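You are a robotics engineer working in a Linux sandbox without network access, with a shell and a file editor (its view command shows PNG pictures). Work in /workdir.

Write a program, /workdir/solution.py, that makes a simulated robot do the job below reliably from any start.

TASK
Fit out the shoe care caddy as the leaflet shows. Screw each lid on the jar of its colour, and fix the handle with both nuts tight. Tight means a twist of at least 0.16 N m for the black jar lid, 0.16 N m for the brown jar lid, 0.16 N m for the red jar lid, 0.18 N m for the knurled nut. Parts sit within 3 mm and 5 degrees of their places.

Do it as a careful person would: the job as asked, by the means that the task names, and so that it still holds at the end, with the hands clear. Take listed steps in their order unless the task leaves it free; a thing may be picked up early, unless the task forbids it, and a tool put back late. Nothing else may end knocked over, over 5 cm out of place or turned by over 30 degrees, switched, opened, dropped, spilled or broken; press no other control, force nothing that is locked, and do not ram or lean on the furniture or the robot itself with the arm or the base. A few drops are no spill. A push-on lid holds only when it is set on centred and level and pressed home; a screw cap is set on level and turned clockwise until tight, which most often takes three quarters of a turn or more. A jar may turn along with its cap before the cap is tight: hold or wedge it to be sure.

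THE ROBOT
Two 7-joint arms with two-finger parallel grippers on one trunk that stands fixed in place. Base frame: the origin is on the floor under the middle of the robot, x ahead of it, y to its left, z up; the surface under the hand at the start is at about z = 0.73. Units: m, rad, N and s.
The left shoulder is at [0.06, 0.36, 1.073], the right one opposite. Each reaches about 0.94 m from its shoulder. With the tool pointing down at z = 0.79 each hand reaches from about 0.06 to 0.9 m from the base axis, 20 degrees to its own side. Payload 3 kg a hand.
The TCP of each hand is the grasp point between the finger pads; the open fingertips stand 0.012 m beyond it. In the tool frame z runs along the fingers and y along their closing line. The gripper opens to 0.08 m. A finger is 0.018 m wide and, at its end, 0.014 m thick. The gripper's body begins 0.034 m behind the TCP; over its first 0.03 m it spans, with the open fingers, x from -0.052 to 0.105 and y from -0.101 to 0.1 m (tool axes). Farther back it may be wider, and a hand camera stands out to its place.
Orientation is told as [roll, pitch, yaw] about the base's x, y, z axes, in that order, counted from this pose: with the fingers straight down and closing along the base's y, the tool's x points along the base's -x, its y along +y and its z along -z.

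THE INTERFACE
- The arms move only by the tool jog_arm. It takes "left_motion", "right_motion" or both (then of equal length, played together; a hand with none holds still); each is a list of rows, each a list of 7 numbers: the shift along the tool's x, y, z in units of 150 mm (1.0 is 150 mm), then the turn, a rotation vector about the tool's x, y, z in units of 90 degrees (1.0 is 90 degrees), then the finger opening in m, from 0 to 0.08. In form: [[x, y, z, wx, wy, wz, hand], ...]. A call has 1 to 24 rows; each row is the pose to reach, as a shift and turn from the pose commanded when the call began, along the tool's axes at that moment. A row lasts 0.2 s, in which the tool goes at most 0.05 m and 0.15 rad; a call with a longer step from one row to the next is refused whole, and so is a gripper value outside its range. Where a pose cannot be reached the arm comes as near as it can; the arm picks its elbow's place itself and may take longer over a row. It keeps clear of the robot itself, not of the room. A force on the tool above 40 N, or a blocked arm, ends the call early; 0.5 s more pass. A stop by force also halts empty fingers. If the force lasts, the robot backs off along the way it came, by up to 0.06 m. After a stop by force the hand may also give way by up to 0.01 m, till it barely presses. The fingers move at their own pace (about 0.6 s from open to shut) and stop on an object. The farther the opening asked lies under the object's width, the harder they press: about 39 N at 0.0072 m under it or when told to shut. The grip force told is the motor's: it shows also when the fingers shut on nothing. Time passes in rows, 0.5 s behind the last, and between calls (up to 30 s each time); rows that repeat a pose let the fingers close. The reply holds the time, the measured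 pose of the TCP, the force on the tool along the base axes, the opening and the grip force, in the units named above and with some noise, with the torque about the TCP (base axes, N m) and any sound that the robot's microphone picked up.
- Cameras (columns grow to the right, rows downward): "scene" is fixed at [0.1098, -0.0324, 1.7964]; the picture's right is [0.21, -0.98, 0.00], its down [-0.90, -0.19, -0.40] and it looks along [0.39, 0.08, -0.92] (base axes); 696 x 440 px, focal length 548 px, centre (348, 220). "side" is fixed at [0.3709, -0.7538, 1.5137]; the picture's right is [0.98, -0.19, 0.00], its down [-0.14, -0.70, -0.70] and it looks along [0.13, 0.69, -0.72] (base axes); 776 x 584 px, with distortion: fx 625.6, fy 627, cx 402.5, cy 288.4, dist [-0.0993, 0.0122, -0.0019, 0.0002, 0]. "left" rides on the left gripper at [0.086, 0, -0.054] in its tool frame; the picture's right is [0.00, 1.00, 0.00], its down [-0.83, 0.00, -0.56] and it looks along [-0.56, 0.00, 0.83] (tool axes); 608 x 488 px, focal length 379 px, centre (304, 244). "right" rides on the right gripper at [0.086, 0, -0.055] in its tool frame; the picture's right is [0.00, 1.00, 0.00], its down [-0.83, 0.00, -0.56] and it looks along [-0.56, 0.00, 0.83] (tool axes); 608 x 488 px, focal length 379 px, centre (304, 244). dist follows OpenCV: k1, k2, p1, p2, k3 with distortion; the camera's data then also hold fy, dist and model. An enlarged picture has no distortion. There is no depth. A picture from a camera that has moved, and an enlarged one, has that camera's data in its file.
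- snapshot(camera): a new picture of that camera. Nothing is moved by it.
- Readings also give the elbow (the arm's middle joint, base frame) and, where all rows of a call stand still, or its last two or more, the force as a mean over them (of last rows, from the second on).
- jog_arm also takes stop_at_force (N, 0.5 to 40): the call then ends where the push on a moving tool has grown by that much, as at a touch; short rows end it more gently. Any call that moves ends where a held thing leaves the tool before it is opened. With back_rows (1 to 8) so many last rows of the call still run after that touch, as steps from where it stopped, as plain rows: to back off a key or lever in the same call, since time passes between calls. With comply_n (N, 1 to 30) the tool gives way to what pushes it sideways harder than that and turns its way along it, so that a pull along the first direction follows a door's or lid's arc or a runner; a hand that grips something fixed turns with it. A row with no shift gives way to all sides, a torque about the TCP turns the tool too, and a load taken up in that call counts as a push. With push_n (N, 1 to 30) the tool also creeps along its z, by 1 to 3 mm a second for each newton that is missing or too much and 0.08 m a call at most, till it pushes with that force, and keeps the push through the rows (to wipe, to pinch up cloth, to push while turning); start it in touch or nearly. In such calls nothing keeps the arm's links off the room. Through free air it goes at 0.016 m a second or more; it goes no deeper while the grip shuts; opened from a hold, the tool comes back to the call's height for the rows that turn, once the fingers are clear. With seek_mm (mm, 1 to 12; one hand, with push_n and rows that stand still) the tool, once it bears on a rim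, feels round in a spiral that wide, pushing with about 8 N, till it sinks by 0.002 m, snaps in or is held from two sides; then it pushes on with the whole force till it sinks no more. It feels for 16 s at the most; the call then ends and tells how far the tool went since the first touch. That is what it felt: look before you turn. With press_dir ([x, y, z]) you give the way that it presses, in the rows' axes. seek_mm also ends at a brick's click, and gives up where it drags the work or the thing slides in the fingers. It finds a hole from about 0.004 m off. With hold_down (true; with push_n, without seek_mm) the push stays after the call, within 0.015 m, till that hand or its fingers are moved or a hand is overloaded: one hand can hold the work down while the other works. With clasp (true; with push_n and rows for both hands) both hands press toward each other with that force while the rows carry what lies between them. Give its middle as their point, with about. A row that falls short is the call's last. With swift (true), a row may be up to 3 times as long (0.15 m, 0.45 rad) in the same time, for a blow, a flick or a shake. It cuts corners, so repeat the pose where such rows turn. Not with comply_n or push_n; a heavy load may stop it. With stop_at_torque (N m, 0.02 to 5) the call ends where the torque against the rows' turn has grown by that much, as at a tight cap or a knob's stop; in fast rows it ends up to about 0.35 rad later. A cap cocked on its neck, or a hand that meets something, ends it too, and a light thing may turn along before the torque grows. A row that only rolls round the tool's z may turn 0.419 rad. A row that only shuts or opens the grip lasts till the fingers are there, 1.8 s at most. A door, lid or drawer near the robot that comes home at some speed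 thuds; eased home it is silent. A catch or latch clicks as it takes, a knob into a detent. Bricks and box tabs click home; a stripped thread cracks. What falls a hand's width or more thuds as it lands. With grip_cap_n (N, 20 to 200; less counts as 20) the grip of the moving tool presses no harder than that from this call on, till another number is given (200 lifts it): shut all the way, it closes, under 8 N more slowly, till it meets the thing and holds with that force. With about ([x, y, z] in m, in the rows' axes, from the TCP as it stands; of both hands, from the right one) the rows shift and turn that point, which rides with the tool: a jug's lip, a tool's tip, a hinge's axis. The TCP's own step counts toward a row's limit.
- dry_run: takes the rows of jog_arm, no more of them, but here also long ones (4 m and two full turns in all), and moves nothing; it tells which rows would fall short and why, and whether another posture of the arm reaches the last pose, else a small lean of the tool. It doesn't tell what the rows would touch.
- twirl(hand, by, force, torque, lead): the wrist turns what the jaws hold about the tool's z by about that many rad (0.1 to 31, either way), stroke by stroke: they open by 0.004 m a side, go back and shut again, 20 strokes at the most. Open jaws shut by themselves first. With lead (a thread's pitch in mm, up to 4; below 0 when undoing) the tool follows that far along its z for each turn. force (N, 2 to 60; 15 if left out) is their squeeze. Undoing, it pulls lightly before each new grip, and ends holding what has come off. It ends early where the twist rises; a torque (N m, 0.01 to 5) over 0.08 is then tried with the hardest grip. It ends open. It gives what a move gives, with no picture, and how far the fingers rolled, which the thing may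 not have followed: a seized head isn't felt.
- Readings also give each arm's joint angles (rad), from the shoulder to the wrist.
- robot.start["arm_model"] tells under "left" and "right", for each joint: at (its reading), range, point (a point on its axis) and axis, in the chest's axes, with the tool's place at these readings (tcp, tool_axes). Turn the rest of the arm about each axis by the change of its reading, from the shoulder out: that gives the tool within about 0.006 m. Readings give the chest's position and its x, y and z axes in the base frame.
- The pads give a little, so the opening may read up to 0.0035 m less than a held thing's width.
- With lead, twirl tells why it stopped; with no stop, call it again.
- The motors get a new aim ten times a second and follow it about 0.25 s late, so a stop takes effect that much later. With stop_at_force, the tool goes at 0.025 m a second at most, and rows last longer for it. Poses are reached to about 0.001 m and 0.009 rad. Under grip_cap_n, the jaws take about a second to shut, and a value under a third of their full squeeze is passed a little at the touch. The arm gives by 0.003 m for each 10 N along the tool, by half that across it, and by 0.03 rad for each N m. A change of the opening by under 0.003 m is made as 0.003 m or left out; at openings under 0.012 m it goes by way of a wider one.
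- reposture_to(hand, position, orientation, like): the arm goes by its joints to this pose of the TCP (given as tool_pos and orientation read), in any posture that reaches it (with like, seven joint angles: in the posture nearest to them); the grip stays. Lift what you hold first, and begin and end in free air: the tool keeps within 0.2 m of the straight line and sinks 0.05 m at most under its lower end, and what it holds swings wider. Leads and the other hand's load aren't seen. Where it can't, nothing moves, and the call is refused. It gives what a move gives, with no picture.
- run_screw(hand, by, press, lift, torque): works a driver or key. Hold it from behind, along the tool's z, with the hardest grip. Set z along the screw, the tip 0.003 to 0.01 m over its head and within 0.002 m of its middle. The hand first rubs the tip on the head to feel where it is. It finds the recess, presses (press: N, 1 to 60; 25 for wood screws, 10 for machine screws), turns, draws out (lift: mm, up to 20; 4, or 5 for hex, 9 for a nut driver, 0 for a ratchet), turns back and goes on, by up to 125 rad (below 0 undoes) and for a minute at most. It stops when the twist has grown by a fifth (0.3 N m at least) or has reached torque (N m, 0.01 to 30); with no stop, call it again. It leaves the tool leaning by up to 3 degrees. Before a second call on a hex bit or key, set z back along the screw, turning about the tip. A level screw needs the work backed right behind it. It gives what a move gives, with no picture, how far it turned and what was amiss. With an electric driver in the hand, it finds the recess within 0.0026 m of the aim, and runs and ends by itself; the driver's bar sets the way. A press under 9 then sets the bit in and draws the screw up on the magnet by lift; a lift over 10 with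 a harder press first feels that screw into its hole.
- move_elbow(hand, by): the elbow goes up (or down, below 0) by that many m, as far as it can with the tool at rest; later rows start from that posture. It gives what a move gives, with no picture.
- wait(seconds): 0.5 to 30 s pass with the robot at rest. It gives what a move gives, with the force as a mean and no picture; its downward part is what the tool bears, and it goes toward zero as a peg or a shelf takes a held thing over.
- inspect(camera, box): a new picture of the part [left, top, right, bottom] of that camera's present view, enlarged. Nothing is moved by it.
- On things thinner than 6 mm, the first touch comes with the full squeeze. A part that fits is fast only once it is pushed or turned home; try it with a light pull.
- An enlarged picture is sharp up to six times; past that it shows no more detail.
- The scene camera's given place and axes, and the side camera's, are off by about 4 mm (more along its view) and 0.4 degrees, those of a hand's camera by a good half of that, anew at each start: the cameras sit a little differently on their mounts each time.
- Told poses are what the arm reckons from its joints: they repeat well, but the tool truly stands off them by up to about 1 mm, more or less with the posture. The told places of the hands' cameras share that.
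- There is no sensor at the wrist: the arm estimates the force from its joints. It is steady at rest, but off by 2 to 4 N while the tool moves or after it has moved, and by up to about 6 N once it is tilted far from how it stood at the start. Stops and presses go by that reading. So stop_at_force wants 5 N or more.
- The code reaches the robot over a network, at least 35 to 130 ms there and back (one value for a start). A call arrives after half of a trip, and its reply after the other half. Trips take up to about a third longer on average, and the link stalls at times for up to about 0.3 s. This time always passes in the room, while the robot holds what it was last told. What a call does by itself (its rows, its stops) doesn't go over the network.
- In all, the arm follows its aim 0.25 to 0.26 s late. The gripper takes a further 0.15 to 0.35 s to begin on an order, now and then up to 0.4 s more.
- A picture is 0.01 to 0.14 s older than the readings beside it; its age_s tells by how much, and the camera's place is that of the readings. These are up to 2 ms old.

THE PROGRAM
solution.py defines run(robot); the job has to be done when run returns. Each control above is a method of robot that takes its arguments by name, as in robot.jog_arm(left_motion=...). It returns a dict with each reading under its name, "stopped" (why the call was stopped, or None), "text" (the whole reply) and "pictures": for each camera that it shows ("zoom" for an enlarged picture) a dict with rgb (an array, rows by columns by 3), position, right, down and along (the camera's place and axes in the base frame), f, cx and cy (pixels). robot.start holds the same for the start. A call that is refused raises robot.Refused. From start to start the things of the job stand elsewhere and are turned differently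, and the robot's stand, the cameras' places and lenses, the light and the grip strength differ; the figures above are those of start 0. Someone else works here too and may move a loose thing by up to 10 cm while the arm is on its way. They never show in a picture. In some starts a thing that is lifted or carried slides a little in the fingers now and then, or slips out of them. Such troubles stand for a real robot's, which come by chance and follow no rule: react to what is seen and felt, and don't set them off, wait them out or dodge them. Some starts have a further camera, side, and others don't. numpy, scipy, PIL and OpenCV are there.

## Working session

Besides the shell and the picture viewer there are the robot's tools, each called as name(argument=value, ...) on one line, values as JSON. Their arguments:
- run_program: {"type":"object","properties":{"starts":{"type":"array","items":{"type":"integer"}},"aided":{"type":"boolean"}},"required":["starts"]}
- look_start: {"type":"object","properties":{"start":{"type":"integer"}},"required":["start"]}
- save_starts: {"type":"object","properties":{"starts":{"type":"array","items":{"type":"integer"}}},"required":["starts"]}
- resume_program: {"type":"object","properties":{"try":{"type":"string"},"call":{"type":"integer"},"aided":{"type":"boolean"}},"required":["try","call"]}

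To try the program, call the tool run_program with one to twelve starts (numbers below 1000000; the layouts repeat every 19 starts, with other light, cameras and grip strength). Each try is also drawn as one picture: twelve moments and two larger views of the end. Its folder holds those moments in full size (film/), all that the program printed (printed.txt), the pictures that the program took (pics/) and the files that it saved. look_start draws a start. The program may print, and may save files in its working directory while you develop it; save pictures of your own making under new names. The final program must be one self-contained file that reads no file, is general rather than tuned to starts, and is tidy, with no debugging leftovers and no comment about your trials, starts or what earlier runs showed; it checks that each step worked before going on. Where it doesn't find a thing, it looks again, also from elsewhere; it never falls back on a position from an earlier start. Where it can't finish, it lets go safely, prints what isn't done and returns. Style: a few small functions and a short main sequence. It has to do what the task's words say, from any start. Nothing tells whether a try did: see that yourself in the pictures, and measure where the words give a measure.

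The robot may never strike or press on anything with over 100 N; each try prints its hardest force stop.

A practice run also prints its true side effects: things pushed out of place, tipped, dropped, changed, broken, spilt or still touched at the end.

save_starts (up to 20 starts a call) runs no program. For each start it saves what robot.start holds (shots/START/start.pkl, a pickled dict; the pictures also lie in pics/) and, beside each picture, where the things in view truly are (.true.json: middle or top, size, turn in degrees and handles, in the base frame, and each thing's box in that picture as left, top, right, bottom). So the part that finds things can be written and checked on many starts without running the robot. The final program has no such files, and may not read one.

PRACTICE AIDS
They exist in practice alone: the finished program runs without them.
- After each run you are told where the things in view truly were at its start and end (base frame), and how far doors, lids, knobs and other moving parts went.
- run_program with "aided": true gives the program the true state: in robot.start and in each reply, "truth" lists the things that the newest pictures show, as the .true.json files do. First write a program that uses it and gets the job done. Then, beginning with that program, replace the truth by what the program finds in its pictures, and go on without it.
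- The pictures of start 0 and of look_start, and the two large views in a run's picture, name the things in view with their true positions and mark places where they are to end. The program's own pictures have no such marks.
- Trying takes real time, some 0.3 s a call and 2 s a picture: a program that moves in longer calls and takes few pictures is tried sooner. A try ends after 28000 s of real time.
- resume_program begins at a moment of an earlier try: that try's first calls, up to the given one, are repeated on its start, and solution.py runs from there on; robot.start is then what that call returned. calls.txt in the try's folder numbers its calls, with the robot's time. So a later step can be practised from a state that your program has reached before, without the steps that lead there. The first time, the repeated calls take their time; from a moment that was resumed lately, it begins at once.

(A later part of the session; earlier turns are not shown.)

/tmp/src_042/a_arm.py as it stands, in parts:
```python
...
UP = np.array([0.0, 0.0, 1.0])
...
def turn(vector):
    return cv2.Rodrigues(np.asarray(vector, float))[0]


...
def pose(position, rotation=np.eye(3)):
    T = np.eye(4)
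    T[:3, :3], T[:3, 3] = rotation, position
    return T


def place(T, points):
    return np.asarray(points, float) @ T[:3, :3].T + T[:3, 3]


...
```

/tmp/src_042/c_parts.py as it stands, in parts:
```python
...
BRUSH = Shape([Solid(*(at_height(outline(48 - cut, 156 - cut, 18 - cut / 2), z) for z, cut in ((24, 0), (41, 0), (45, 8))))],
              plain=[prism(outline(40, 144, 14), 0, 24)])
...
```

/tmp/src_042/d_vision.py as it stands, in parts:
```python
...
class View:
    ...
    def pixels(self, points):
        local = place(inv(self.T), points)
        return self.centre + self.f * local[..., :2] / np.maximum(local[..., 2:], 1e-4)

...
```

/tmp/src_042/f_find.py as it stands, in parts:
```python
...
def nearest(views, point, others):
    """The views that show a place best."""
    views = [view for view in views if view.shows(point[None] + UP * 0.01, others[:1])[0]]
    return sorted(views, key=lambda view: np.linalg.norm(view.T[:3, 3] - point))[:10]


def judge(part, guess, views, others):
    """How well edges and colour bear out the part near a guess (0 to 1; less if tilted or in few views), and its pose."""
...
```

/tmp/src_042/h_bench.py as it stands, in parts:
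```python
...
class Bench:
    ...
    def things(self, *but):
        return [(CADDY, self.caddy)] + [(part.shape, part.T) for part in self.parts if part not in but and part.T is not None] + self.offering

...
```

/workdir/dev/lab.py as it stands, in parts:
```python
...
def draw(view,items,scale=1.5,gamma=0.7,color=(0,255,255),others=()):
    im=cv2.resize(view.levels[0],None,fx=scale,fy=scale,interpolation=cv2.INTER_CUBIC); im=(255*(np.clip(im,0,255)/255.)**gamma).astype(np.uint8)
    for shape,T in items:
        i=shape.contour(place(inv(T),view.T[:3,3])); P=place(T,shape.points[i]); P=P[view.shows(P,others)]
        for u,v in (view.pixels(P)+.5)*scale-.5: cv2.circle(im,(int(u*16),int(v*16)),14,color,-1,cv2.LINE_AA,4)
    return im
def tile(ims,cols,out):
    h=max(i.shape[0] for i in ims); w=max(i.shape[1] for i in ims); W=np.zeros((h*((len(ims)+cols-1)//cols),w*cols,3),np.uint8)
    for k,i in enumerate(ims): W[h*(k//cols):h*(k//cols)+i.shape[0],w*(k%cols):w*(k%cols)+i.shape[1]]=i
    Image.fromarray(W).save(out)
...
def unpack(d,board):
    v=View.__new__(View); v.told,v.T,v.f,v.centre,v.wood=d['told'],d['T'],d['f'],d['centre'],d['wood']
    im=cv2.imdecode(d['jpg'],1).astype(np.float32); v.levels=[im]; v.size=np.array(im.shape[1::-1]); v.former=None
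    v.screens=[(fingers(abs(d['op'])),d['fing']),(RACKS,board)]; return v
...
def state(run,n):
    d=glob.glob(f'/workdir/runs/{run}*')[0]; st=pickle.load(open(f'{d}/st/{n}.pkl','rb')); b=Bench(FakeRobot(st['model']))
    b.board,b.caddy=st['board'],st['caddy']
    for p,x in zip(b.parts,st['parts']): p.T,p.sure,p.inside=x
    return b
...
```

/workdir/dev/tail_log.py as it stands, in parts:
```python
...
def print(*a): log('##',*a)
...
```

run_program(starts=[141,132,123,124,125,126,127,128])

```text
start 141: the program ran to its end; ended at 2152 s after 974 calls; force stops 0; side effects: none; picture: runs/042_start141/film.png
truly, at the start (base frame, m): long divider middle [0.341, 0.091, 0.763], turned -90.0 degrees; short divider middle [0.373, -0.114, 0.763], turned -90.0 degrees; short divider middle [0.373, -0.156, 0.763], turned -90.0 degrees; short divider middle [0.373, -0.198, 0.763], turned -90.0 degrees; black cream jar middle [0.6, 0.465, 0.76], turned 3.0 degrees; black cream dauber middle [0.288, -0.134, 0.789], turned -90.0 degrees; brown cream jar middle [0.416, 0.415, 0.766], turned 167.0 degrees; brown cream dauber middle [0.288, -0.189, 0.789], turned -90.0 degrees; red cream jar middle [0.308, 0.447, 0.766], turned -173.0 degrees; red cream dauber middle [0.288, -0.244, 0.789], turned -90.0 degrees; dauber block middle [0.455, -0.13, 0.763], turned 101.0 degrees; shine sponge middle [0.625, 0.011, 0.754], turned -161.0 degrees; horsehair brush middle [0.473, -0.261, 0.763], turned 0.0 degrees; caddy handle middle [0.285, 0.091, 0.748], turned -90.0 degrees; black jar lid middle [0.518, 0.384, 0.748], turned 73.0 degrees; brown jar lid middle [0.438, 0.336, 0.748], turned -90.0 degrees
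truly, at the end (base frame, m): long divider middle [0.471, 0.091, 0.771], turned -91.0 degrees; short divider middle [0.44, 0.161, 0.771], turned -91.0 degrees; short divider middle [0.439, 0.092, 0.771], turned -91.0 degrees; short divider middle [0.438, 0.023, 0.771], turned -91.0 degrees; black cream jar middle [0.439, 0.195, 0.774], turned 78.0 degrees; black cream dauber middle [0.504, 0.209, 0.809], turned -46.0 degrees; brown cream jar middle [0.438, 0.127, 0.774], turned -64.0 degrees; brown cream dauber middle [0.504, 0.175, 0.809], turned -40.0 degrees; red cream jar middle [0.438, 0.057, 0.774], turned -95.0 degrees; red cream dauber middle [0.503, 0.142, 0.809], turned -46.0 degrees; dauber block middle [0.504, 0.176, 0.771], turned 89.0 degrees; shine sponge middle [0.437, -0.013, 0.773], turned -92.0 degrees; horsehair brush middle [0.503, 0.038, 0.771], turned 90.0 degrees; caddy handle middle [0.469, 0.092, 0.866], turned -91.0 degrees; black jar lid middle [0.439, 0.195, 0.794], turned 22.0 degrees; brown jar lid middle [0.438, 0.127, 0.794], turned -101.0 degrees
1813s; long divider: 0.2/0.2 | short divider: 0.5/0.4 | short divider: 1.2/0.2 | short divider: 1.4/0.5 | black jar: 0.5/0.0 | brown jar: 0.5/0.0 | red jar: 0.5/0.0 | black lid: 0.7/0.0 | brown lid: 0.6/0.0 | red lid: 0.7/0.0 | sponge: 0.8/0.1 | brush: 0.2/0.2 | dauber block: 0.7/0.3 | black dauber: 0.7/0.0 | brown dauber: 0.9/0.0 | red dauber: 0.6/0.0 | handle: 1.1/0.1 | nut: 0.8/0.0 | the fingers met something on their way to the nut | nut: 0.5/0.0

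start 132: the program ran to its end; ended at 2005 s after 956 calls; force stops 0; side effects: none; picture: runs/042_start132/film.png
truly, at the start (base frame, m): long divider middle [0.541, -0.059, 0.763], turned -90.0 degrees; short divider middle [0.573, -0.264, 0.763], turned -90.0 degrees; short divider middle [0.573, -0.306, 0.763], turned -90.0 degrees; short divider middle [0.573, -0.348, 0.763], turned -90.0 degrees; black cream jar middle [0.714, 0.311, 0.766], turned 160.0 degrees; black cream dauber middle [0.488, -0.284, 0.789], turned -90.0 degrees; brown cream jar middle [0.638, 0.286, 0.766], turned -90.0 degrees; brown cream dauber middle [0.488, -0.339, 0.789], turned -90.0 degrees; red cream jar middle [0.555, 0.263, 0.766], turned -176.0 degrees; red cream dauber middle [0.488, -0.394, 0.789], turned -90.0 degrees; dauber block middle [0.752, -0.425, 0.763], turned 84.0 degrees; shine sponge middle [0.791, -0.277, 0.761], turned -166.0 degrees; horsehair brush middle [0.601, -0.413, 0.763], turned -8.0 degrees; caddy handle middle [0.485, -0.059, 0.748], turned -90.0 degrees; black jar lid middle [0.779, 0.217, 0.746], turned -95.0 degrees; brown jar lid middle [0.641, 0.151, 0.748], turned 164.0 degrees
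truly, at the end (base frame, m): long divider middle [0.667, -0.059, 0.771], turned -90.0 degrees; short divider middle [0.636, 0.01, 0.771], turned -90.0 degrees; short divider middle [0.635, -0.058, 0.771], turned -90.0 degrees; short divider middle [0.635, -0.127, 0.771], turned -90.0 degrees; black cream jar middle [0.635, 0.045, 0.774], turned -30.0 degrees; black cream dauber middle [0.699, 0.059, 0.809], turned -71.0 degrees; brown cream jar middle [0.635, -0.023, 0.774], turned 58.0 degrees; brown cream dauber middle [0.7, 0.026, 0.809], turned -72.0 degrees; red cream jar middle [0.634, -0.093, 0.774], turned -121.0 degrees; red cream dauber middle [0.7, -0.007, 0.809], turned -58.0 degrees; dauber block middle [0.7, 0.026, 0.771], turned 90.0 degrees; shine sponge middle [0.634, -0.161, 0.773], turned 90.0 degrees; horsehair brush middle [0.699, -0.111, 0.771], turned -90.0 degrees; caddy handle middle [0.665, -0.058, 0.866], turned -90.0 degrees; black jar lid middle [0.635, 0.045, 0.795], turned -13.0 degrees; brown jar lid middle [0.635, -0.023, 0.795], turned 179.0 degrees
1665s; long divider: 0.4/0.2 | short divider: 0.8/0.2 | short divider: 0.8/0.4 | short divider: 0.9/0.2 | black jar: 1.1/0.0 | brown jar: 0.4/0.1 | red jar: 0.3/0.0 | black lid: 0.3/0.0 | brown lid: 1.1/0.0 | red lid: 0.4/0.0 | nudge [-0.3 -3.8  0.4] [-0.   0.2  0. ] | nudge [-0.3 -2.9  0.1] [ 0.   0.1 -0.4] | sponge: 1.6/0.3 | brush: 0.6/0.1 | dauber block: 0.6/0.3 | black dauber: 1.5/0.0 | brown dauber: 1.4/0.0 | red dauber: 1.2/0.0 | handle: 0.3/0.4 | nut: 0.6/0.0 | the nut is not where it should be | nut: 0.8/0.0

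start 123: the program ran to its end; ended at 1705 s after 809 calls; force stops 0; side effects: none; picture: runs/042_start123/film.png
truly, at the start (base frame, m): long divider middle [0.341, -0.109, 0.763], turned -90.0 degrees; short divider middle [0.373, -0.314, 0.763], turned -90.0 degrees; short divider middle [0.373, -0.356, 0.763], turned -90.0 degrees; short divider middle [0.373, -0.398, 0.763], turned -90.0 degrees; black cream jar middle [0.558, 0.26, 0.766], turned 57.0 degrees; black cream dauber middle [0.288, -0.334, 0.789], turned -90.0 degrees; brown cream jar middle [0.438, 0.236, 0.766], turned -90.0 degrees; brown cream dauber middle [0.288, -0.389, 0.789], turned -90.0 degrees; red cream jar middle [0.348, 0.236, 0.766], turned -90.0 degrees; red cream dauber middle [0.288, -0.444, 0.789], turned -90.0 degrees; dauber block middle [0.458, -0.354, 0.763], turned -90.0 degrees; shine sponge middle [0.543, -0.384, 0.765], turned -143.0 degrees; horsehair brush middle [0.473, -0.461, 0.763], turned 0.0 degrees; caddy handle middle [0.285, -0.109, 0.748], turned -90.0 degrees; black jar lid middle [0.533, 0.116, 0.748], turned -109.0 degrees; brown jar lid middle [0.586, -0.046, 0.744], turned 78.0 degrees
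truly, at the end (base frame, m): long divider middle [0.468, -0.108, 0.771], turned -90.0 degrees; short divider middle [0.436, -0.038, 0.771], turned 90.0 degrees; short divider middle [0.436, -0.107, 0.771], turned -90.0 degrees; short divider middle [0.435, -0.176, 0.771], turned -91.0 degrees; black cream jar middle [0.435, -0.004, 0.774], turned 175.0 degrees; black cream dauber middle [0.501, 0.011, 0.809], turned -141.0 degrees; brown cream jar middle [0.435, -0.073, 0.774], turned -4.0 degrees; brown cream dauber middle [0.5, -0.022, 0.809], turned -47.0 degrees; red cream jar middle [0.435, -0.141, 0.774], turned 41.0 degrees; red cream dauber middle [0.5, -0.056, 0.809], turned -37.0 degrees; dauber block middle [0.5, -0.022, 0.771], turned -90.0 degrees; shine sponge middle [0.435, -0.211, 0.773], turned -91.0 degrees; horsehair brush middle [0.5, -0.16, 0.771], turned 90.0 degrees; caddy handle middle [0.466, -0.107, 0.866], turned -90.0 degrees; black jar lid middle [0.435, -0.004, 0.795], turned -145.0 degrees; brown jar lid middle [0.435, -0.073, 0.795], turned 108.0 degrees
1553s; long divider: 0.4/0.3 | short divider: 0.5/0.2 | short divider: 1.2/0.2 | short divider: 1.3/0.2 | black jar: 1.0/0.0 | brown jar: 0.3/0.0 | red jar: 0.4/0.1 | black lid: 0.4/0.0 | brown lid: 1.9/0.8 | red lid: 1.2/0.0 | sponge: 0.7/0.6 | brush: 0.6/0.3 | dauber block: 0.4/0.2 | black dauber: 0.9/0.0 | brown dauber: 1.7/0.0 | red dauber: 1.0/0.0 | handle: 0.9/0.2 | nut: 1.0/0.0 | nut: 0.7/0.0

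start 124: the program ran to its end; ended at 1691 s after 803 calls; force stops 0; side effects: none; picture: runs/042_start124/film.png
truly, at the start (base frame, m): long divider middle [0.491, -0.059, 0.763], turned -90.0 degrees; short divider middle [0.523, -0.264, 0.763], turned -90.0 degrees; short divider middle [0.523, -0.306, 0.763], turned -90.0 degrees; short divider middle [0.523, -0.348, 0.763], turned -90.0 degrees; black cream jar middle [0.745, 0.303, 0.761], turned 34.0 degrees; black cream dauber middle [0.438, -0.284, 0.789], turned -90.0 degrees; brown cream jar middle [0.591, 0.325, 0.766], turned -50.0 degrees; brown cream dauber middle [0.438, -0.339, 0.789], turned -90.0 degrees; red cream jar middle [0.5, 0.305, 0.766], turned 76.0 degrees; red cream dauber middle [0.438, -0.394, 0.789], turned -90.0 degrees; dauber block middle [0.777, -0.069, 0.752], turned -151.0 degrees; shine sponge middle [0.749, -0.295, 0.76], turned 7.0 degrees; horsehair brush middle [0.652, -0.406, 0.763], turned -6.0 degrees; caddy handle middle [0.435, -0.059, 0.748], turned -90.0 degrees; black jar lid middle [0.709, 0.152, 0.748], turned -113.0 degrees; brown jar lid middle [0.588, 0.186, 0.748], turned -90.0 degrees
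truly, at the end (base frame, m): long divider middle [0.619, -0.059, 0.771], turned -90.0 degrees; short divider middle [0.587, 0.01, 0.771], turned -90.0 degrees; short divider middle [0.587, -0.059, 0.771], turned -91.0 degrees; short divider middle [0.586, -0.127, 0.771], turned -91.0 degrees; black cream jar middle [0.586, 0.045, 0.774], turned 158.0 degrees; black cream dauber middle [0.652, 0.059, 0.809], turned -75.0 degrees; brown cream jar middle [0.587, -0.024, 0.774], turned 119.0 degrees; brown cream dauber middle [0.651, 0.025, 0.809], turned -61.0 degrees; red cream jar middle [0.586, -0.092, 0.774], turned 151.0 degrees; red cream dauber middle [0.651, -0.007, 0.809], turned -62.0 degrees; dauber block middle [0.652, 0.026, 0.771], turned -90.0 degrees; shine sponge middle [0.585, -0.162, 0.773], turned -1.0 degrees; horsehair brush middle [0.651, -0.111, 0.771], turned 90.0 degrees; caddy handle middle [0.617, -0.059, 0.866], turned -91.0 degrees; black jar lid middle [0.586, 0.045, 0.795], turned -101.0 degrees; brown jar lid middle [0.587, -0.024, 0.795], turned -60.0 degrees
1285s; long divider: 0.3/0.1 | short divider: 1.5/0.7 | short divider: 1.4/0.4 | short divider: 1.4/0.2 | black jar: 0.6/0.0 | brown jar: 1.2/0.0 | red jar: 0.5/0.0 | black lid: 0.3/0.0 | brown lid: 0.8/0.0 | red lid: 1.3/0.0 | nudge [-0.   4.  -0.1] [ 0.1 -0.  -0.3] | sponge: 0.5/0.8 | brush: 0.4/0.1 | dauber block: 0.6/0.2 | black dauber: 0.7/0.0 | brown dauber: 1.4/0.0 | red dauber: 1.5/0.0 | handle: 0.6/0.2 | nut: 0.8/0.0 | nut: 0.5/0.0

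start 125: the program ran to its end; ended at 1848 s after 872 calls; force stops 0; side effects: none; picture: runs/042_start125/film.png
truly, at the start (base frame, m): long divider middle [0.391, -0.059, 0.763], turned -90.0 degrees; short divider middle [0.423, -0.264, 0.763], turned -90.0 degrees; short divider middle [0.423, -0.306, 0.763], turned -90.0 degrees; short divider middle [0.423, -0.348, 0.763], turned -90.0 degrees; black cream jar middle [0.578, 0.286, 0.766], turned -90.0 degrees; black cream dauber middle [0.338, -0.284, 0.789], turned -90.0 degrees; brown cream jar middle [0.481, 0.298, 0.766], turned 4.0 degrees; brown cream dauber middle [0.338, -0.339, 0.789], turned -90.0 degrees; red cream jar middle [0.389, 0.318, 0.766], turned 38.0 degrees; red cream dauber middle [0.338, -0.394, 0.789], turned -90.0 degrees; dauber block middle [0.435, -0.428, 0.763], turned 2.0 degrees; shine sponge middle [0.653, -0.239, 0.759], turned 88.0 degrees; horsehair brush middle [0.613, -0.413, 0.763], turned 20.0 degrees; caddy handle middle [0.318, -0.09, 0.748], turned -99.0 degrees; black jar lid middle [0.642, 0.074, 0.743], turned 18.0 degrees; brown jar lid middle [0.488, 0.186, 0.748], turned -90.0 degrees
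truly, at the end (base frame, m): long divider middle [0.522, -0.059, 0.771], turned -91.0 degrees; short divider middle [0.49, 0.01, 0.771], turned -91.0 degrees; short divider middle [0.49, -0.059, 0.771], turned -91.0 degrees; short divider middle [0.488, -0.128, 0.771], turned -91.0 degrees; black cream jar middle [0.49, 0.044, 0.774], turned 38.0 degrees; black cream dauber middle [0.556, 0.059, 0.809], turned -48.0 degrees; brown cream jar middle [0.488, -0.023, 0.774], turned 133.0 degrees; brown cream dauber middle [0.555, 0.026, 0.809], turned -47.0 degrees; red cream jar middle [0.489, -0.092, 0.774], turned 85.0 degrees; red cream dauber middle [0.554, -0.007, 0.809], turned -28.0 degrees; dauber block middle [0.555, 0.026, 0.771], turned 89.0 degrees; shine sponge middle [0.488, -0.163, 0.773], turned 89.0 degrees; horsehair brush middle [0.554, -0.112, 0.771], turned 89.0 degrees; caddy handle middle [0.519, -0.059, 0.866], turned -91.0 degrees; black jar lid middle [0.49, 0.044, 0.795], turned -91.0 degrees; brown jar lid middle [0.488, -0.023, 0.795], turned -110.0 degrees
1616s; long divider: 0.5/0.1 | short divider: 1.3/0.1 | short divider: 1.6/0.1 | short divider: 1.6/0.2 | black jar: 0.5/0.0 | brown jar: 0.5/0.0 | red jar: 0.9/0.0 | black lid: 0.5/0.0 | brown lid: 1.6/0.0 | red lid: 0.7/0.0 | nudge [0.1 1.9 0.3] [ 0.1 -0.  -1.1] | sponge: 0.6/0.5 | brush: 0.8/0.1 | dauber block: 0.4/0.5 | black dauber: 1.4/0.0 | brown dauber: 0.9/0.0 | red dauber: 1.5/0.0 | the handle did not get there: stopped in row 5 (left hand): the held thing left the tool;  | handle: 0.6/0.3 | nut: 0.6/0.0 | nut: 0.5/0.0

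start 126: the program ran to its end; ended at 1716 s after 831 calls; force stops 0; side effects: none; picture: runs/042_start126/film.png
truly, at the start (base frame, m): long divider middle [0.541, -0.059, 0.763], turned -90.0 degrees; short divider middle [0.573, -0.264, 0.763], turned -90.0 degrees; short divider middle [0.573, -0.306, 0.763], turned -90.0 degrees; short divider middle [0.573, -0.348, 0.763], turned -90.0 degrees; black cream jar middle [0.791, 0.285, 0.761], turned 81.0 degrees; black cream dauber middle [0.488, -0.284, 0.789], turned -90.0 degrees; brown cream jar middle [0.671, 0.267, 0.766], turned -166.0 degrees; brown cream dauber middle [0.488, -0.339, 0.789], turned -90.0 degrees; red cream jar middle [0.486, 0.309, 0.766], turned -55.0 degrees; red cream dauber middle [0.488, -0.394, 0.789], turned -90.0 degrees; dauber block middle [0.658, -0.304, 0.763], turned -90.0 degrees; shine sponge middle [0.8, -0.219, 0.759], turned 1.0 degrees; horsehair brush middle [0.673, -0.411, 0.763], turned 0.0 degrees; caddy handle middle [0.485, -0.059, 0.748], turned -90.0 degrees; black jar lid middle [0.762, 0.158, 0.748], turned 116.0 degrees; brown jar lid middle [0.663, 0.166, 0.748], turned 104.0 degrees
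truly, at the end (base frame, m): long divider middle [0.669, -0.06, 0.771], turned -90.0 degrees; short divider middle [0.637, 0.009, 0.771], turned 90.0 degrees; short divider middle [0.637, -0.06, 0.771], turned -90.0 degrees; short divider middle [0.636, -0.128, 0.771], turned -90.0 degrees; black cream jar middle [0.638, 0.044, 0.774], turned -111.0 degrees; black cream dauber middle [0.702, 0.057, 0.809], turned -74.0 degrees; brown cream jar middle [0.636, -0.024, 0.774], turned 33.0 degrees; brown cream dauber middle [0.701, 0.025, 0.809], turned -65.0 degrees; red cream jar middle [0.635, -0.093, 0.774], turned 0.0 degrees; red cream dauber middle [0.702, -0.009, 0.809], turned -57.0 degrees; dauber block middle [0.701, 0.024, 0.771], turned -90.0 degrees; shine sponge middle [0.636, -0.163, 0.773], turned -91.0 degrees; horsehair brush middle [0.701, -0.113, 0.771], turned 90.0 degrees; caddy handle middle [0.667, -0.061, 0.866], turned -91.0 degrees; black jar lid middle [0.638, 0.044, 0.795], turned 76.0 degrees; brown jar lid middle [0.636, -0.024, 0.795], turned 169.0 degrees
1473s; long divider: 0.5/0.2 | the short divider did not get there: stopped in row 15 (right hand): the held thing left t | short divider: 0.6/0.5 | short divider: 1.3/0.5 | short divider: 0.9/0.3 | black jar: 0.2/0.0 | brown jar: 0.4/0.0 | red jar: 0.4/0.0 | black lid: 0.5/0.0 | brown lid: 1.2/0.0 | red lid: 0.8/0.0 | nudge [-0.2 -3.9  0.3] [-0.   0.   0.5] | sponge: 0.5/0.1 | brush: 0.7/0.3 | dauber block: 0.2/0.2 | black dauber: 0.4/0.0 | brown dauber: 0.8/0.0 | red dauber: 1.4/0.1 | handle: 1.6/0.2 | nut: 0.9/0.0 | nut: 0.5/0.0

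start 127: the program ran to its end; ended at 2018 s after 965 calls; force stops 0; side effects: none; picture: runs/042_start127/film.png
truly, at the start (base frame, m): long divider middle [0.391, -0.009, 0.763], turned -90.0 degrees; short divider middle [0.423, -0.214, 0.763], turned -90.0 degrees; short divider middle [0.423, -0.256, 0.763], turned -90.0 degrees; short divider middle [0.423, -0.298, 0.763], turned -90.0 degrees; black cream jar middle [0.644, 0.315, 0.761], turned -153.0 degrees; black cream dauber middle [0.338, -0.234, 0.789], turned -90.0 degrees; brown cream jar middle [0.495, 0.366, 0.766], turned 44.0 degrees; brown cream dauber middle [0.338, -0.289, 0.789], turned -90.0 degrees; red cream jar middle [0.398, 0.336, 0.766], turned -90.0 degrees; red cream dauber middle [0.338, -0.344, 0.789], turned -90.0 degrees; dauber block middle [0.508, -0.254, 0.763], turned -90.0 degrees; shine sponge middle [0.668, -0.112, 0.754], turned -124.0 degrees; horsehair brush middle [0.523, -0.361, 0.763], turned 0.0 degrees; caddy handle middle [0.333, 0.015, 0.748], turned -90.0 degrees; black jar lid middle [0.585, 0.193, 0.748], turned -14.0 degrees; brown jar lid middle [0.488, 0.236, 0.748], turned -90.0 degrees
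truly, at the end (base frame, m): long divider middle [0.515, -0.01, 0.771], turned -91.0 degrees; short divider middle [0.483, 0.059, 0.771], turned -91.0 degrees; short divider middle [0.482, -0.009, 0.771], turned -91.0 degrees; short divider middle [0.481, -0.078, 0.771], turned -91.0 degrees; black cream jar middle [0.483, 0.094, 0.774], turned -71.0 degrees; black cream dauber middle [0.548, 0.108, 0.809], turned -59.0 degrees; brown cream jar middle [0.484, 0.026, 0.774], turned 147.0 degrees; brown cream dauber middle [0.548, 0.075, 0.809], turned -47.0 degrees; red cream jar middle [0.482, -0.043, 0.774], turned -98.0 degrees; red cream dauber middle [0.548, 0.043, 0.809], turned -41.0 degrees; dauber block middle [0.548, 0.076, 0.771], turned -91.0 degrees; shine sponge middle [0.481, -0.112, 0.773], turned -179.0 degrees; horsehair brush middle [0.547, -0.063, 0.771], turned 90.0 degrees; caddy handle middle [0.513, -0.01, 0.866], turned -91.0 degrees; black jar lid middle [0.483, 0.094, 0.794], turned -28.0 degrees; brown jar lid middle [0.484, 0.026, 0.795], turned -116.0 degrees
1727s; long divider: 0.5/0.2 | short divider: 1.6/0.3 | short divider: 1.3/0.1 | short divider: 1.7/0.6 | black jar: 2.8/0.0 | brown jar: 0.4/0.0 | the fingers did not close on the red jar | red jar: 0.6/0.0 | black lid: 0.9/0.0 | brown lid: 1.1/0.0 | red lid: 1.2/0.0 | nudge [-0.2 -4.1  0.1] [0.1 0.  0. ] | nudge [-0.2 -2.4  0.1] [ 0.  -0.1 -0.2] | sponge: 1.0/0.3 | brush: 0.5/0.3 | dauber block: 0.6/0.2 | black dauber: 0.7/0.0 | brown dauber: 1.1/0.0 | red dauber: 0.7/0.0 | handle: 1.2/0.2 | nut: 0.7/0.0 | nut: 0.7/0.0

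start 128: the program ran to its end; ended at 2884 s after 1357 calls; force stops 0; side effects: none; picture: runs/042_start128/film.png
truly, at the start (base frame, m): long divider middle [0.441, -0.009, 0.763], turned -90.0 degrees; short divider middle [0.473, -0.214, 0.763], turned -90.0 degrees; short divider middle [0.473, -0.256, 0.763], turned -90.0 degrees; short divider middle [0.473, -0.298, 0.763], turned -90.0 degrees; black cream jar middle [0.654, 0.38, 0.766], turned 26.0 degrees; black cream dauber middle [0.388, -0.234, 0.789], turned -90.0 degrees; brown cream jar middle [0.559, 0.302, 0.766], turned 82.0 degrees; brown cream dauber middle [0.388, -0.289, 0.789], turned -90.0 degrees; red cream jar middle [0.477, 0.302, 0.766], turned 2.0 degrees; red cream dauber middle [0.388, -0.344, 0.789], turned -90.0 degrees; dauber block middle [0.558, -0.254, 0.763], turned -90.0 degrees; shine sponge middle [0.727, -0.163, 0.754], turned -64.0 degrees; horsehair brush middle [0.688, -0.309, 0.762], turned 36.0 degrees; caddy handle middle [0.385, -0.009, 0.748], turned -90.0 degrees; black jar lid middle [0.685, 0.187, 0.745], turned -102.0 degrees; brown jar lid middle [0.601, 0.224, 0.748], turned 17.0 degrees
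truly, at the end (base frame, m): long divider middle [0.571, -0.01, 0.771], turned -90.0 degrees; short divider middle [0.539, 0.059, 0.771], turned -91.0 degrees; short divider middle [0.539, -0.01, 0.771], turned -90.0 degrees; short divider middle [0.539, -0.079, 0.771], turned -90.0 degrees; black cream jar middle [0.538, 0.095, 0.774], turned -164.0 degrees; black cream dauber middle [0.388, -0.234, 0.789], turned -90.0 degrees; brown cream jar middle [0.538, 0.025, 0.774], turned -125.0 degrees; brown cream dauber middle [0.388, -0.289, 0.789], turned -90.0 degrees; red cream jar middle [0.539, -0.045, 0.774], turned 114.0 degrees; red cream dauber middle [0.388, -0.344, 0.789], turned -90.0 degrees; dauber block middle [0.558, -0.254, 0.763], turned -90.0 degrees; shine sponge middle [0.54, -0.114, 0.773], turned -90.0 degrees; horsehair brush middle [0.75, -0.386, 0.752], turned 39.0 degrees; caddy handle middle [0.385, -0.009, 0.748], turned -90.0 degrees; black jar lid middle [0.538, 0.095, 0.795], turned -128.0 degrees; brown jar lid middle [0.538, 0.025, 0.795], turned 57.0 degrees
2763s; the long divider did not get there: stopped in row 6 (right hand): the held thing left the | long divider: 0.3/0.1 | short divider: 0.8/0.6 | short divider: 1.0/0.4 | short divider: 1.2/0.4 | black jar: 0.7/0.0 | brown jar: 0.2/0.0 | red jar: 0.7/0.0 | black lid: 1.0/0.0 | brown lid: 0.2/0.0 | red lid: 0.8/0.0 | nudge [ 0.6  2.9 -0.1] [-0.  -0.2 -0.2] | sponge: 0.6/0.2 | the brush did not get there: stopped in row 4 (right hand): the held thing left the tool;  | the brush is not where it should be | the brush is not where it should be | the brush is not where it should be | the fingers met something on their way to the brush | the fingers met something on their way to the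 brush | the fingers met something on their way to the brush | the brush is not where it should be | the fingers met something on their way to the brush | the fingers met something on their way to the brush | Stopping: the brush could not be fitted. Not done: brush, dauber block, black dauber, brow
```

```bash
cd /workdir; f=runs/042_start128/log.txt; n=$(grep -n "STATE .* brush" $f | head -1 | cut -d: -f1); sed -n "$n,\$p" $f | grep -v "repos" | cut -c1-220 | awk '/^==/{k=11} /##|spot|^==|STATE/{if($0~/##/)k=0; print;next} k>0{print;k--}' | head -130
```

```text
STATE 598 brush
== brush right insert cost=2.9 hold=0.24 w=0.048 take [ 115. -306.   45.   40.  132.  634.] put [  36.  -65.   65.   -3.   -2. 1578.] 2s
 #599 jog_a r t=1039 [ 540.5 -113.6  968.6] [ 0.   -0.    1.56] F [ 0  2 -1] op=60.4  
 #601 jog_a r t=1042 [ 698.6 -315.6  905.7] [0.08 0.11 0.64] F [0 1 0] op=60.4  
 #602 look right
 #603 jog_a r t=1043 [ 691.  -316.1  846.4] [0.08 0.11 0.63] F [0 1 0] op=60.4  
 #604 look right
   fit BRUSH n=2 r=6 share=0.86 [ 0.7 -1.  -0.2  0.   0.6  7.5]
   fit BRUSH n=2 r=6 share=0.86 [ 0.6 -0.7 -0.3  6.8  5.   6.5]
 #605 jog_a r t=1047 [ 683.4 -317.9  786.8] [0.08 0.11 0.64] F [0 0 1] op=60.4 {'stop_at_force': 8} 
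 #606 jog_a r t=1049 [ 683.3 -317.9  786.7] [0.08 0.11 0.64] F [0 0 1] op=47.6  
 #607 look right
   fit BRUSH n=1 r=2 share=0.82 [ 0.1  0.1  0.3  0.2  0.2 -2. ]
## the brush did not get there: stopped in row 4 (right hand): the held thing left the tool; the commanded pose is now the measured one
  spot brush guess [ 134. -291.] reach 0.14 but [] -> 0.51 [ 122. -223.   26.] [-0.22 -0.   -0.98] 24s
  spot brush guess [ 134. -291.] reach 1.00 but [] -> 0.50 [ 190. -205.   17.] [-0.77  0.   -0.64] 45s
  spot brush guess [ 190. -205.] reach 0.14 but [] -> 0.49 [ 203. -194.   12.] [-0.17 -0.   -0.99] 19s
  spot brush guess [ 134. -291.] reach 1.00 but [] -> 0.54 [ 190. -211.   26.] [ 0.38  0.14 -0.91] 36s
  spot brush guess [ 190. -211.] reach 0.14 but [] -> 0.52 [ 203. -144.   12.] [ 0.2   0.   -0.98] 23s
  spot brush guess [ 134. -291.] reach 1.00 but [] -> 0.55 [-36. 417.  13.] [ 0.22 -0.   -0.98] 26s
  spot brush guess [-36. 417.] reach 0.14 but [] -> 0.51 [-48. 415.  16.] [ 0.08 -0.01 -1.  ] 23s
  spot brush guess [ 134. -291.] reach 1.00 but [] -> 0.56 [ 31. -47.  33.] [-0.06 -0.    1.  ] 31s
  spot brush guess [ 31. -47.] reach 0.14 but [] -> 0.40 [  97. -163.   30.] [0.97 0.01 0.23] 18s
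  spot brush guess [ 134. -291.] reach 1.00 but [] -> 0.49 [ 131. -292.   16.] [ 0.11  0.01 -0.99] 20s
  spot brush guess [ 131. -292.] reach 0.14 but [] -> 0.52 [ 123. -251.   24.] [-0.22  0.02 -0.98] 18s
  spot brush guess [ 134. -291.] reach 1.00 but [] -> 0.66 [252. 308.  15.] [ 0.11 -0.   -0.99] 22s
  spot brush guess [252. 308.] reach 0.14 but [] -> 0.63 [247. 306.  20.] [ 0.28 -0.01 -0.96] 21s
== brush left pass cost=14.6 hold=1.41 w=0.048 take [  254.   267.    16.   241.  -196. -1392.] put False 18s
 #856 jog_a l t=1693 [642.9 311.3 969.7] [-0.   0.1 -2.4] F [ 3 -2  0] op=55.6  
 #858 jog_a l t=1696 [788.  252.3 871.8] [ 0.28  0.   -1.4 ] F [ 0 -3  0] op=55.6  
 #859 look left
 #860 jog_a l t=1698 [805.9 255.9 814.6] [ 0.29  0.   -1.41] F [2 0 2] op=55.6  
 #861 look left
   fit BRUSH n=2 r=6 share=0.60 [ 2.2 -0.2  0.  -0.  -0.  -2.1]
   fit BRUSH n=2 r=6 share=0.58 [ 2.1 -0.6  0.9 -7.  -0.6 -3.4]
## the brush is not where it should be
  spot brush guess [247. 306.] reach 0.14 but [] -> 0.67 [260. 248.  20.] [-0.28  0.   -0.96] 15s
  spot brush guess [247. 306.] reach 1.00 but [] -> 0.70 [249. 307.  20.] [ 0.35 -0.   -0.94] 36s
  spot brush guess [249. 307.] reach 0.14 but [] -> 0.65 [251. 307.  19.] [ 0.27  0.   -0.96] 21s
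== brush left pass cost=14.7 hold=1.41 w=0.048 take [  245.   347.    15.   228.  -195. -1400.] put False 18s
 #928 jog_a l t=1862 [642.8 310.2 969.4] [ 0.   0.1 -2.4] F [ 1 -3  0] op=55.6  
 #930 jog_a l t=1865 [780.5 332.9 871.1] [ 0.28  0.   -1.41] F [ 0 -3  1] op=55.6  
 #931 look left
 #932 jog_a l t=1867 [796.3 336.1 814. ] [ 0.28 -0.   -1.41] F [ 1 -3  2] op=55.6  
 #933 look left
   fit BRUSH n=2 r=6 share=0.41 [ 1.2  2.7  0.  -0.   0.   0.9]
   fit BRUSH n=2 r=6 share=0.43 [  0.8   3.1   0.4  -9.7 -11.9  -1.1]
## the brush is not where it should be
  spot brush guess [251. 307.] reach 0.14 but [] -> 0.65 [252. 319.  20.] [ 0.3   0.   -0.95] 18s
  spot brush guess [251. 307.] reach 1.00 but [] -> 0.70 [253. 308.  20.] [-0.37  0.01 -0.93] 35s
  spot brush guess [253. 308.] reach 0.14 but [] -> 0.64 [255. 309.  19.] [-0.3   0.   -0.95] 22s
== brush left pass cost=14.7 hold=1.41 w=0.048 take [ 261.  270.   15. -221. -260. 1710.] put False 29s
 #1000 jog_a l t=2034 [643.4 311.4 969.8] [-0.   0.1 -2.4] F [ 2 -2 -1] op=55.6  
 #1002 jog_a l t=2042 [794.4 253.2 870.7] [-0.3  -0.    1.72] F [ 1 -1  0] op=55.6  
 #1003 look left
 #1004 jog_a l t=2043 [811.1 257.4 812.9] [-0.3  -0.    1.73] F [ 2 -1  1] op=55.6  
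 #1005 look left
   fit BRUSH n=2 r=6 share=0.45 [ 2.  -1.4  0.  -0.1  0.   0.8]
   fit BRUSH n=2 r=6 share=0.46 [  1.7  -2.    0.6  -8.1 -13.2  -0.9]
## the brush is not where it should be
  spot brush guess [255. 309.] reach 0.14 but [] -> 0.64 [261. 289.  19.] [ 0.3   0.   -0.95] 18s
  spot brush guess [255. 309.] reach 1.00 but [] -> 0.71 [261. 310.  16.] [ 0.3  -0.   -0.95] 38s
  spot brush guess [261. 310.] reach 0.14 but [] -> 0.65 [257. 309.  20.] [ 0.29  0.   -0.96] 19s
== brush left pass cost=14.7 hold=1.41 w=0.048 take [ 252.  349.   16. -221. -255. 1705.] put False 17s
 #1072 jog_a l t=2208 [642.4 313.9 969.6] [-0.   0.1 -2.4] F [ 2 -2 -2] op=55.6  
 #1074 jog_a l t=2216 [785.9 332.8 871.6] [-0.3   0.    1.72] F [ 3  0 -1] op=55.6  
 #1075 look left
 #1076 jog_a l t=2217 [802.7 337.5 815. ] [-0.3  -0.    1.72] F [2 0 1] op=55.6  
 #1077 look left
   fit BRUSH n=2 r=6 share=0.61 [ 2.3  1.   0.  -0.  -0.   2. ]
   fit BRUSH n=2 r=6 share=0.62 [ 2.   1.2  1.7 13.1  2.   4.1]
 #1078 jog_a l t=2219 [805.  338.6 813.1] [-0.31 -0.    1.72] F [1 0 1] op=55.6 {'stop_at_force': 8} stopped in row 1 (left hand): the force on the tool changed by as much as was asked; the commanded pose now li
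## the fingers met something on their way to the brush
  spot brush guess [260. 310.] reach 0.14 but [] -> 0.64 [260. 321.  20.] [-0.31 -0.   -0.95] 20s
  spot brush guess [260. 310.] reach 1.00 but [] -> 0.70 [260. 310.  21.] [-0.38  0.01 -0.93] 35s
  spot brush guess [260. 310.] reach 0.14 but [] -> 0.64 [260. 321.  20.] [ 0.31  0.   -0.95] 21s
== brush left pass cost=15.2 hold=2.01 w=0.048 take [  264.   290.    20.   257.  -229. -1423.] put False 51s
 #1145 jog_a l t=2385 [643.2 312.7 969.7] [ 0.    0.09 -2.4 ] F [ 1 -1  0] op=55.6  
 #1147 jog_a l t=2388 [793.8 275.4 876.2] [ 0.31 -0.01 -1.44] F [ 2 -2  1] op=55.6  
 #1148 look left
 #1149 jog_a l t=2390 [812.9 278.7 818. ] [ 0.32  0.   -1.44] F [ 0 -2  2] op=55.6  
 #1150 look left
   fit BRUSH n=2 r=6 share=0.46 [ 2.1 -0.1  0.   0.   0.   1.8]
   fit BRUSH n=2 r=6 share=0.47 [ 2.2 -0.6  0.1 15.1  5.2  5.3]
 #1151 jog_a l t=2391 [817.9 279.7 810.7] [ 0.32  0.   -1.44] F [1 0 2] op=55.6 {'stop_at_force': 8} stopped in row 1 (left hand): the force on the tool changed by as much as was asked; the commanded pose now li
## the fingers met something on their way to the brush
  spot brush guess [262. 321.] reach 0.14 but [] -> 0.53 [263. 310.  15.] [-0.75  0.02 -0.66] 20s
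  spot brush guess [262. 321.] reach 1.00 but [] -> 0.71 [263. 322.  21.] [ 0.39 -0.01 -0.92] 33s
  spot brush guess [263. 322.] reach 0.14 but [] -> 0.66 [266. 311.  20.] [ 0.32  0.   -0.95] 17s
== brush left pass cost=14.9 hold=1.58 w=0.048 take [  272.   266.    18.   625.   195. -1310.] put False 70s
 #1218 jog_a l t=2560 [642.6 324.8 969.4] [-0.   0.1 -2.4] F [ 2 -1 -1] op=55.6  
 #1220 jog_a l t=2564 [814.1 193.8 857.3] [ 0.37  0.49 -1.26] F [ 1  0 -1] op=55.6  
 #1221 look left
 #1222 jog_a l t=2566 [826.6 225.6 808.8] [ 0.37  0.5  -1.26] F [ 1 -1  1] op=55.6  
 #1223 look left
   fit BRUSH n=2 r=6 share=0.47 [ 1.4  1.  -0.   0.   0.  -1.1]
   fit BRUSH n=2 r=6 share=0.47 [ 1.5  0.5 -0.2  9.4  1.8  1.2]
 #1224 jog_a l t=2567 [830.8 232.4 799.5] [ 0.38  0.5  -1.26] F [ 0 -2 -1] op=55.6 {'stop_at_force': 8} stopped in row 1 (left hand): the force on the tool changed by as much as was asked; the commanded pose now li
## the fingers met something on their way to the brush
  spot brush guess [267. 312.] reach 0.14 but [] -> 0.65 [290. 291.  21.] [-0.36 -0.   -0.93] 17s
  spot brush guess [267. 312.] reach 1.00 but [] -> 0.67 [304. 235.  14.] [ 0.3   0.01 -0.95] 42s
  spot brush guess [304. 235.] reach 0.14 but [] -> 0.64 [297. 232.  20.] [-0.37 -0.01 -0.93] 16s
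== brush left pass cost=14.6 hold=1.41 w=0.048 take [  294.   272.    16.   306.  -287. -1449.] put False 18s
 #1291 jog_a l t=2734 [643.1 238.9 968.8] [-0.   0.1 -2.4] F [ 2 -1  0] op=55.6  
 #1293 jog_a l t=2737 [816.1 259.3 868.2] [ 0.38 -0.01 -1.47] F [0 0 0] op=55.6  
 #1294 look left
 #1295 jog_a l t=2738 [839.  261.6 813.4] [ 0.38 -0.01 -1.47] F [ 1 -2  1] op=55.6  
 #1296 look left
   fit BRUSH n=2 r=6 share=0.43 [ 1.2  0.7 -0.  -0.1 -0.   6.1]
   fit BRUSH n=2 r=6 share=0.45 [  1.1   0.5  -0.6 -21.2 -15.3  -0.5]
## the brush is not where it should be
  spot brush guess [297. 232.] reach 0.14 but [] -> 0.70 [295. 219.  23.] [ 0.37 -0.01 -0.93] 15s
== brush left pass cost=14.7 hold=1.41 w=0.048 take [  301.   180.    20.   314.  -272. -1438.] put False 16s
 #1317 jog_a l t=2797 [642.5 234.6 969.5] [ 0.   0.1 -2.4] F [ 2  0 -1] op=55.6  
 #1319 jog_a l t=2800 [824.4 165.  871.3] [ 0.38  0.01 -1.46] F [1 1 0] op=55.6  
 #1320 look left
 #1321 jog_a l t=2802 [846.1 167.3 815.6] [ 0.37  0.   -1.46] F [ 1 -1  1] op=55.6  
 #1322 look left
   fit BRUSH n=2 r=6 share=0.52 [ 3.2  0.6 -0.   0.  -0.  -2.8]
   fit BRUSH n=2 r=6 share=0.54 [  3.    0.9  -0.7   8.2 -12.8  -0.6]
 #1323 jog_a l t=2803 [855.  169.6 804.6] [ 0.38  0.   -1.46] F [2 0 2] op=55.6 {'stop_at_force': 8} stopped in row 2 (left hand): the force on the tool changed by as much as was asked; the commanded pose now li
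## the fingers met something on their way to the brush
  spot brush guess [299. 220.] reach 0.14 but [] -> 0.68 [304. 219.  20.] [ 0.38 -0.   -0.92] 11s
== brush left pass cost=14.9 hold=1.41 w=0.048 take [ 300.  260.   17. -292. -334. 1664.] put False 19s
 #1344 jog_a l t=2861 [642.9 223.6 970.2] [-0.   0.1 -2.4] F [3 0 3] op=55.6  
 #1346 jog_a l t=2869 [823.2 242.4 869.3] [-0.4   0.    1.69] F [3 0 0] op=55.6  
 #1347 look left
 #1348 jog_a l t=2870 [845.3 248.5 812.8] [-0.4  -0.    1.69] F [ 1 -3  1] op=55.6  
 #1349 look left
   fit BRUSH n=2 r=6 share=0.63 [ 1.4  1.  -0.   0.   0.  -1. ]
```

View /workdir/runs/042_start128/film.png

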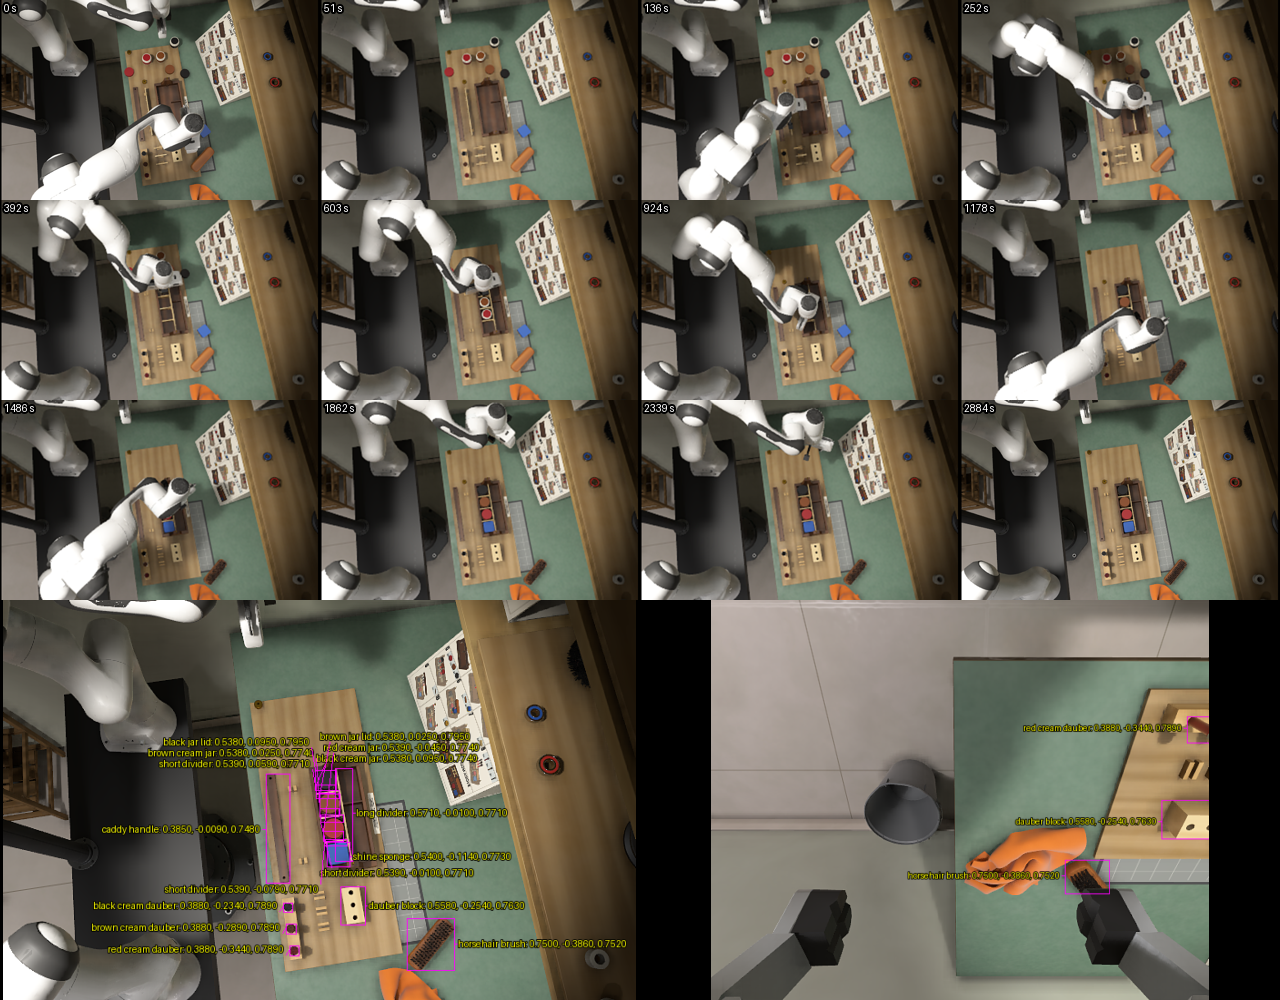

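```bash
cd /workdir/dev; export PYTHONPATH=.:$PYTHONPATH OMP_NUM_THREADS=1; ls ../runs/042_start128/st | grep views | sed 's/views_//;s/.pkl//' | sort -n | tr '\n' ' '; cat > t_b128.py <<'E'
from lab import *
b=state('042_start128',598); d=glob.glob('/workdir/runs/042_start128')[0]
def load(n): at,vs=pickle.load(open(f'{d}/st/views_{n}.pkl','rb')); return at,[unpack(v,b.board) for v in vs]
brush=b.parts[11]; R=turn(UP*np.radians(39+90))@turn([0,np.pi,0]); T=pose(np.array([.75,-.386,.752])-R@BRUSH.middle,R)
ims=[]
for n in map(int,sys.argv[1:]):
    at,vs=load(n); others=b.things(brush); s,F=judge(brush,T,vs,others); print(n,at,len(vs),len(nearest(vs,T[:3,3],others)),round(s,2),place(F,BRUSH.middle),F[:3,2])
    P=place(T,BRUSH.middle)
    for v in nearest(vs,P,others)[:5]:
        u=v.pixels(P).round().astype(int); im=np.pad(draw(v,[(BRUSH,F)],scale=1.5),((160,160),(160,160),(0,0))); x,y=(u*1.5).astype(int)+160
        ims.append(im[y-150:y+150,x-150:x+150])
tile(ims[:20],5,'/tmp/p.png')
E
python3 t_b128.py $(ls ../runs/042_start128/st | grep views | sed 's/views_//;s/.pkl//' | sort -n | awk '$1>598 && $1<860')
```

```text
22 37 55 70 103 628 659 674 708 726 744 759 777 792 807 822 840 855 881 912 927 953 984 999 1025 1056 1071 1098 1129 1144 1171 1202 1217 1244 1275 1290 1316 1343 628 (np.float64(0.13399405095864655), np.float64(-0.29094646861776674), 0.27) 5 4 0.74 [ 0.7502 -0.3866  0.7533] [-0.0196  0.006  -0.9998]
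659 again 10 4 0.78 [ 0.7507 -0.3858  0.7528] [-0.0102  0.0143 -0.9998]
674 (np.float64(0.18965557552229198), np.float64(-0.20489817730562065), 0.27) 5 3 0.71 [ 0.751  -0.3869  0.7525] [-0.0202  0.019  -0.9996]
708 again 10 1 -0.03 [ 0.75  -0.386  0.752] [-0.  0. -1.]
726 (np.float64(0.18993515702949726), np.float64(-0.21068994512552702), 0.27) 5 3 0.71 [ 0.7509 -0.3872  0.7526] [-0.0225  0.0317 -0.9992]
744 (-0.12, 0.3, 0.4) 5 0 -0.03 [ 0.75  -0.386  0.752] [-0.  0. -1.]
759 (np.float64(-0.03597794016838777), np.float64(0.41720352893215396), 0.27) 5 0 -0.03 [ 0.75  -0.386  0.752] [-0.  0. -1.]
777 (-0.12, 0, 0.4) 5 2 0.59 [ 0.7534 -0.3877  0.7506] [-0.0359  0.0256 -0.999 ]
792 (np.float64(0.03119097875722275), np.float64(-0.04660426213409838), 0.27) 5 1 -0.03 [ 0.75  -0.386  0.752] [-0.  0. -1.]
807 (-0.12, -0.3, 0.4) 5 1 0.73 [ 0.7519 -0.3854  0.7519] [-0.0006 -0.0089 -1.    ]
822 (np.float64(0.13067463775197824), np.float64(-0.29242410817836834), 0.27) 5 4 0.74 [ 0.75   -0.3862  0.7537] [ 0.0072 -0.0198 -0.9998]
840 (0.15, 0.3, 0.4) 5 0 -0.03 [ 0.75  -0.386  0.752] [-0.  0. -1.]
855 (np.float64(0.2515368627255412), np.float64(0.3075073668254424), 0.27) 5 0 -0.03 [ 0.75  -0.386  0.752] [-0.  0. -1.]
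```

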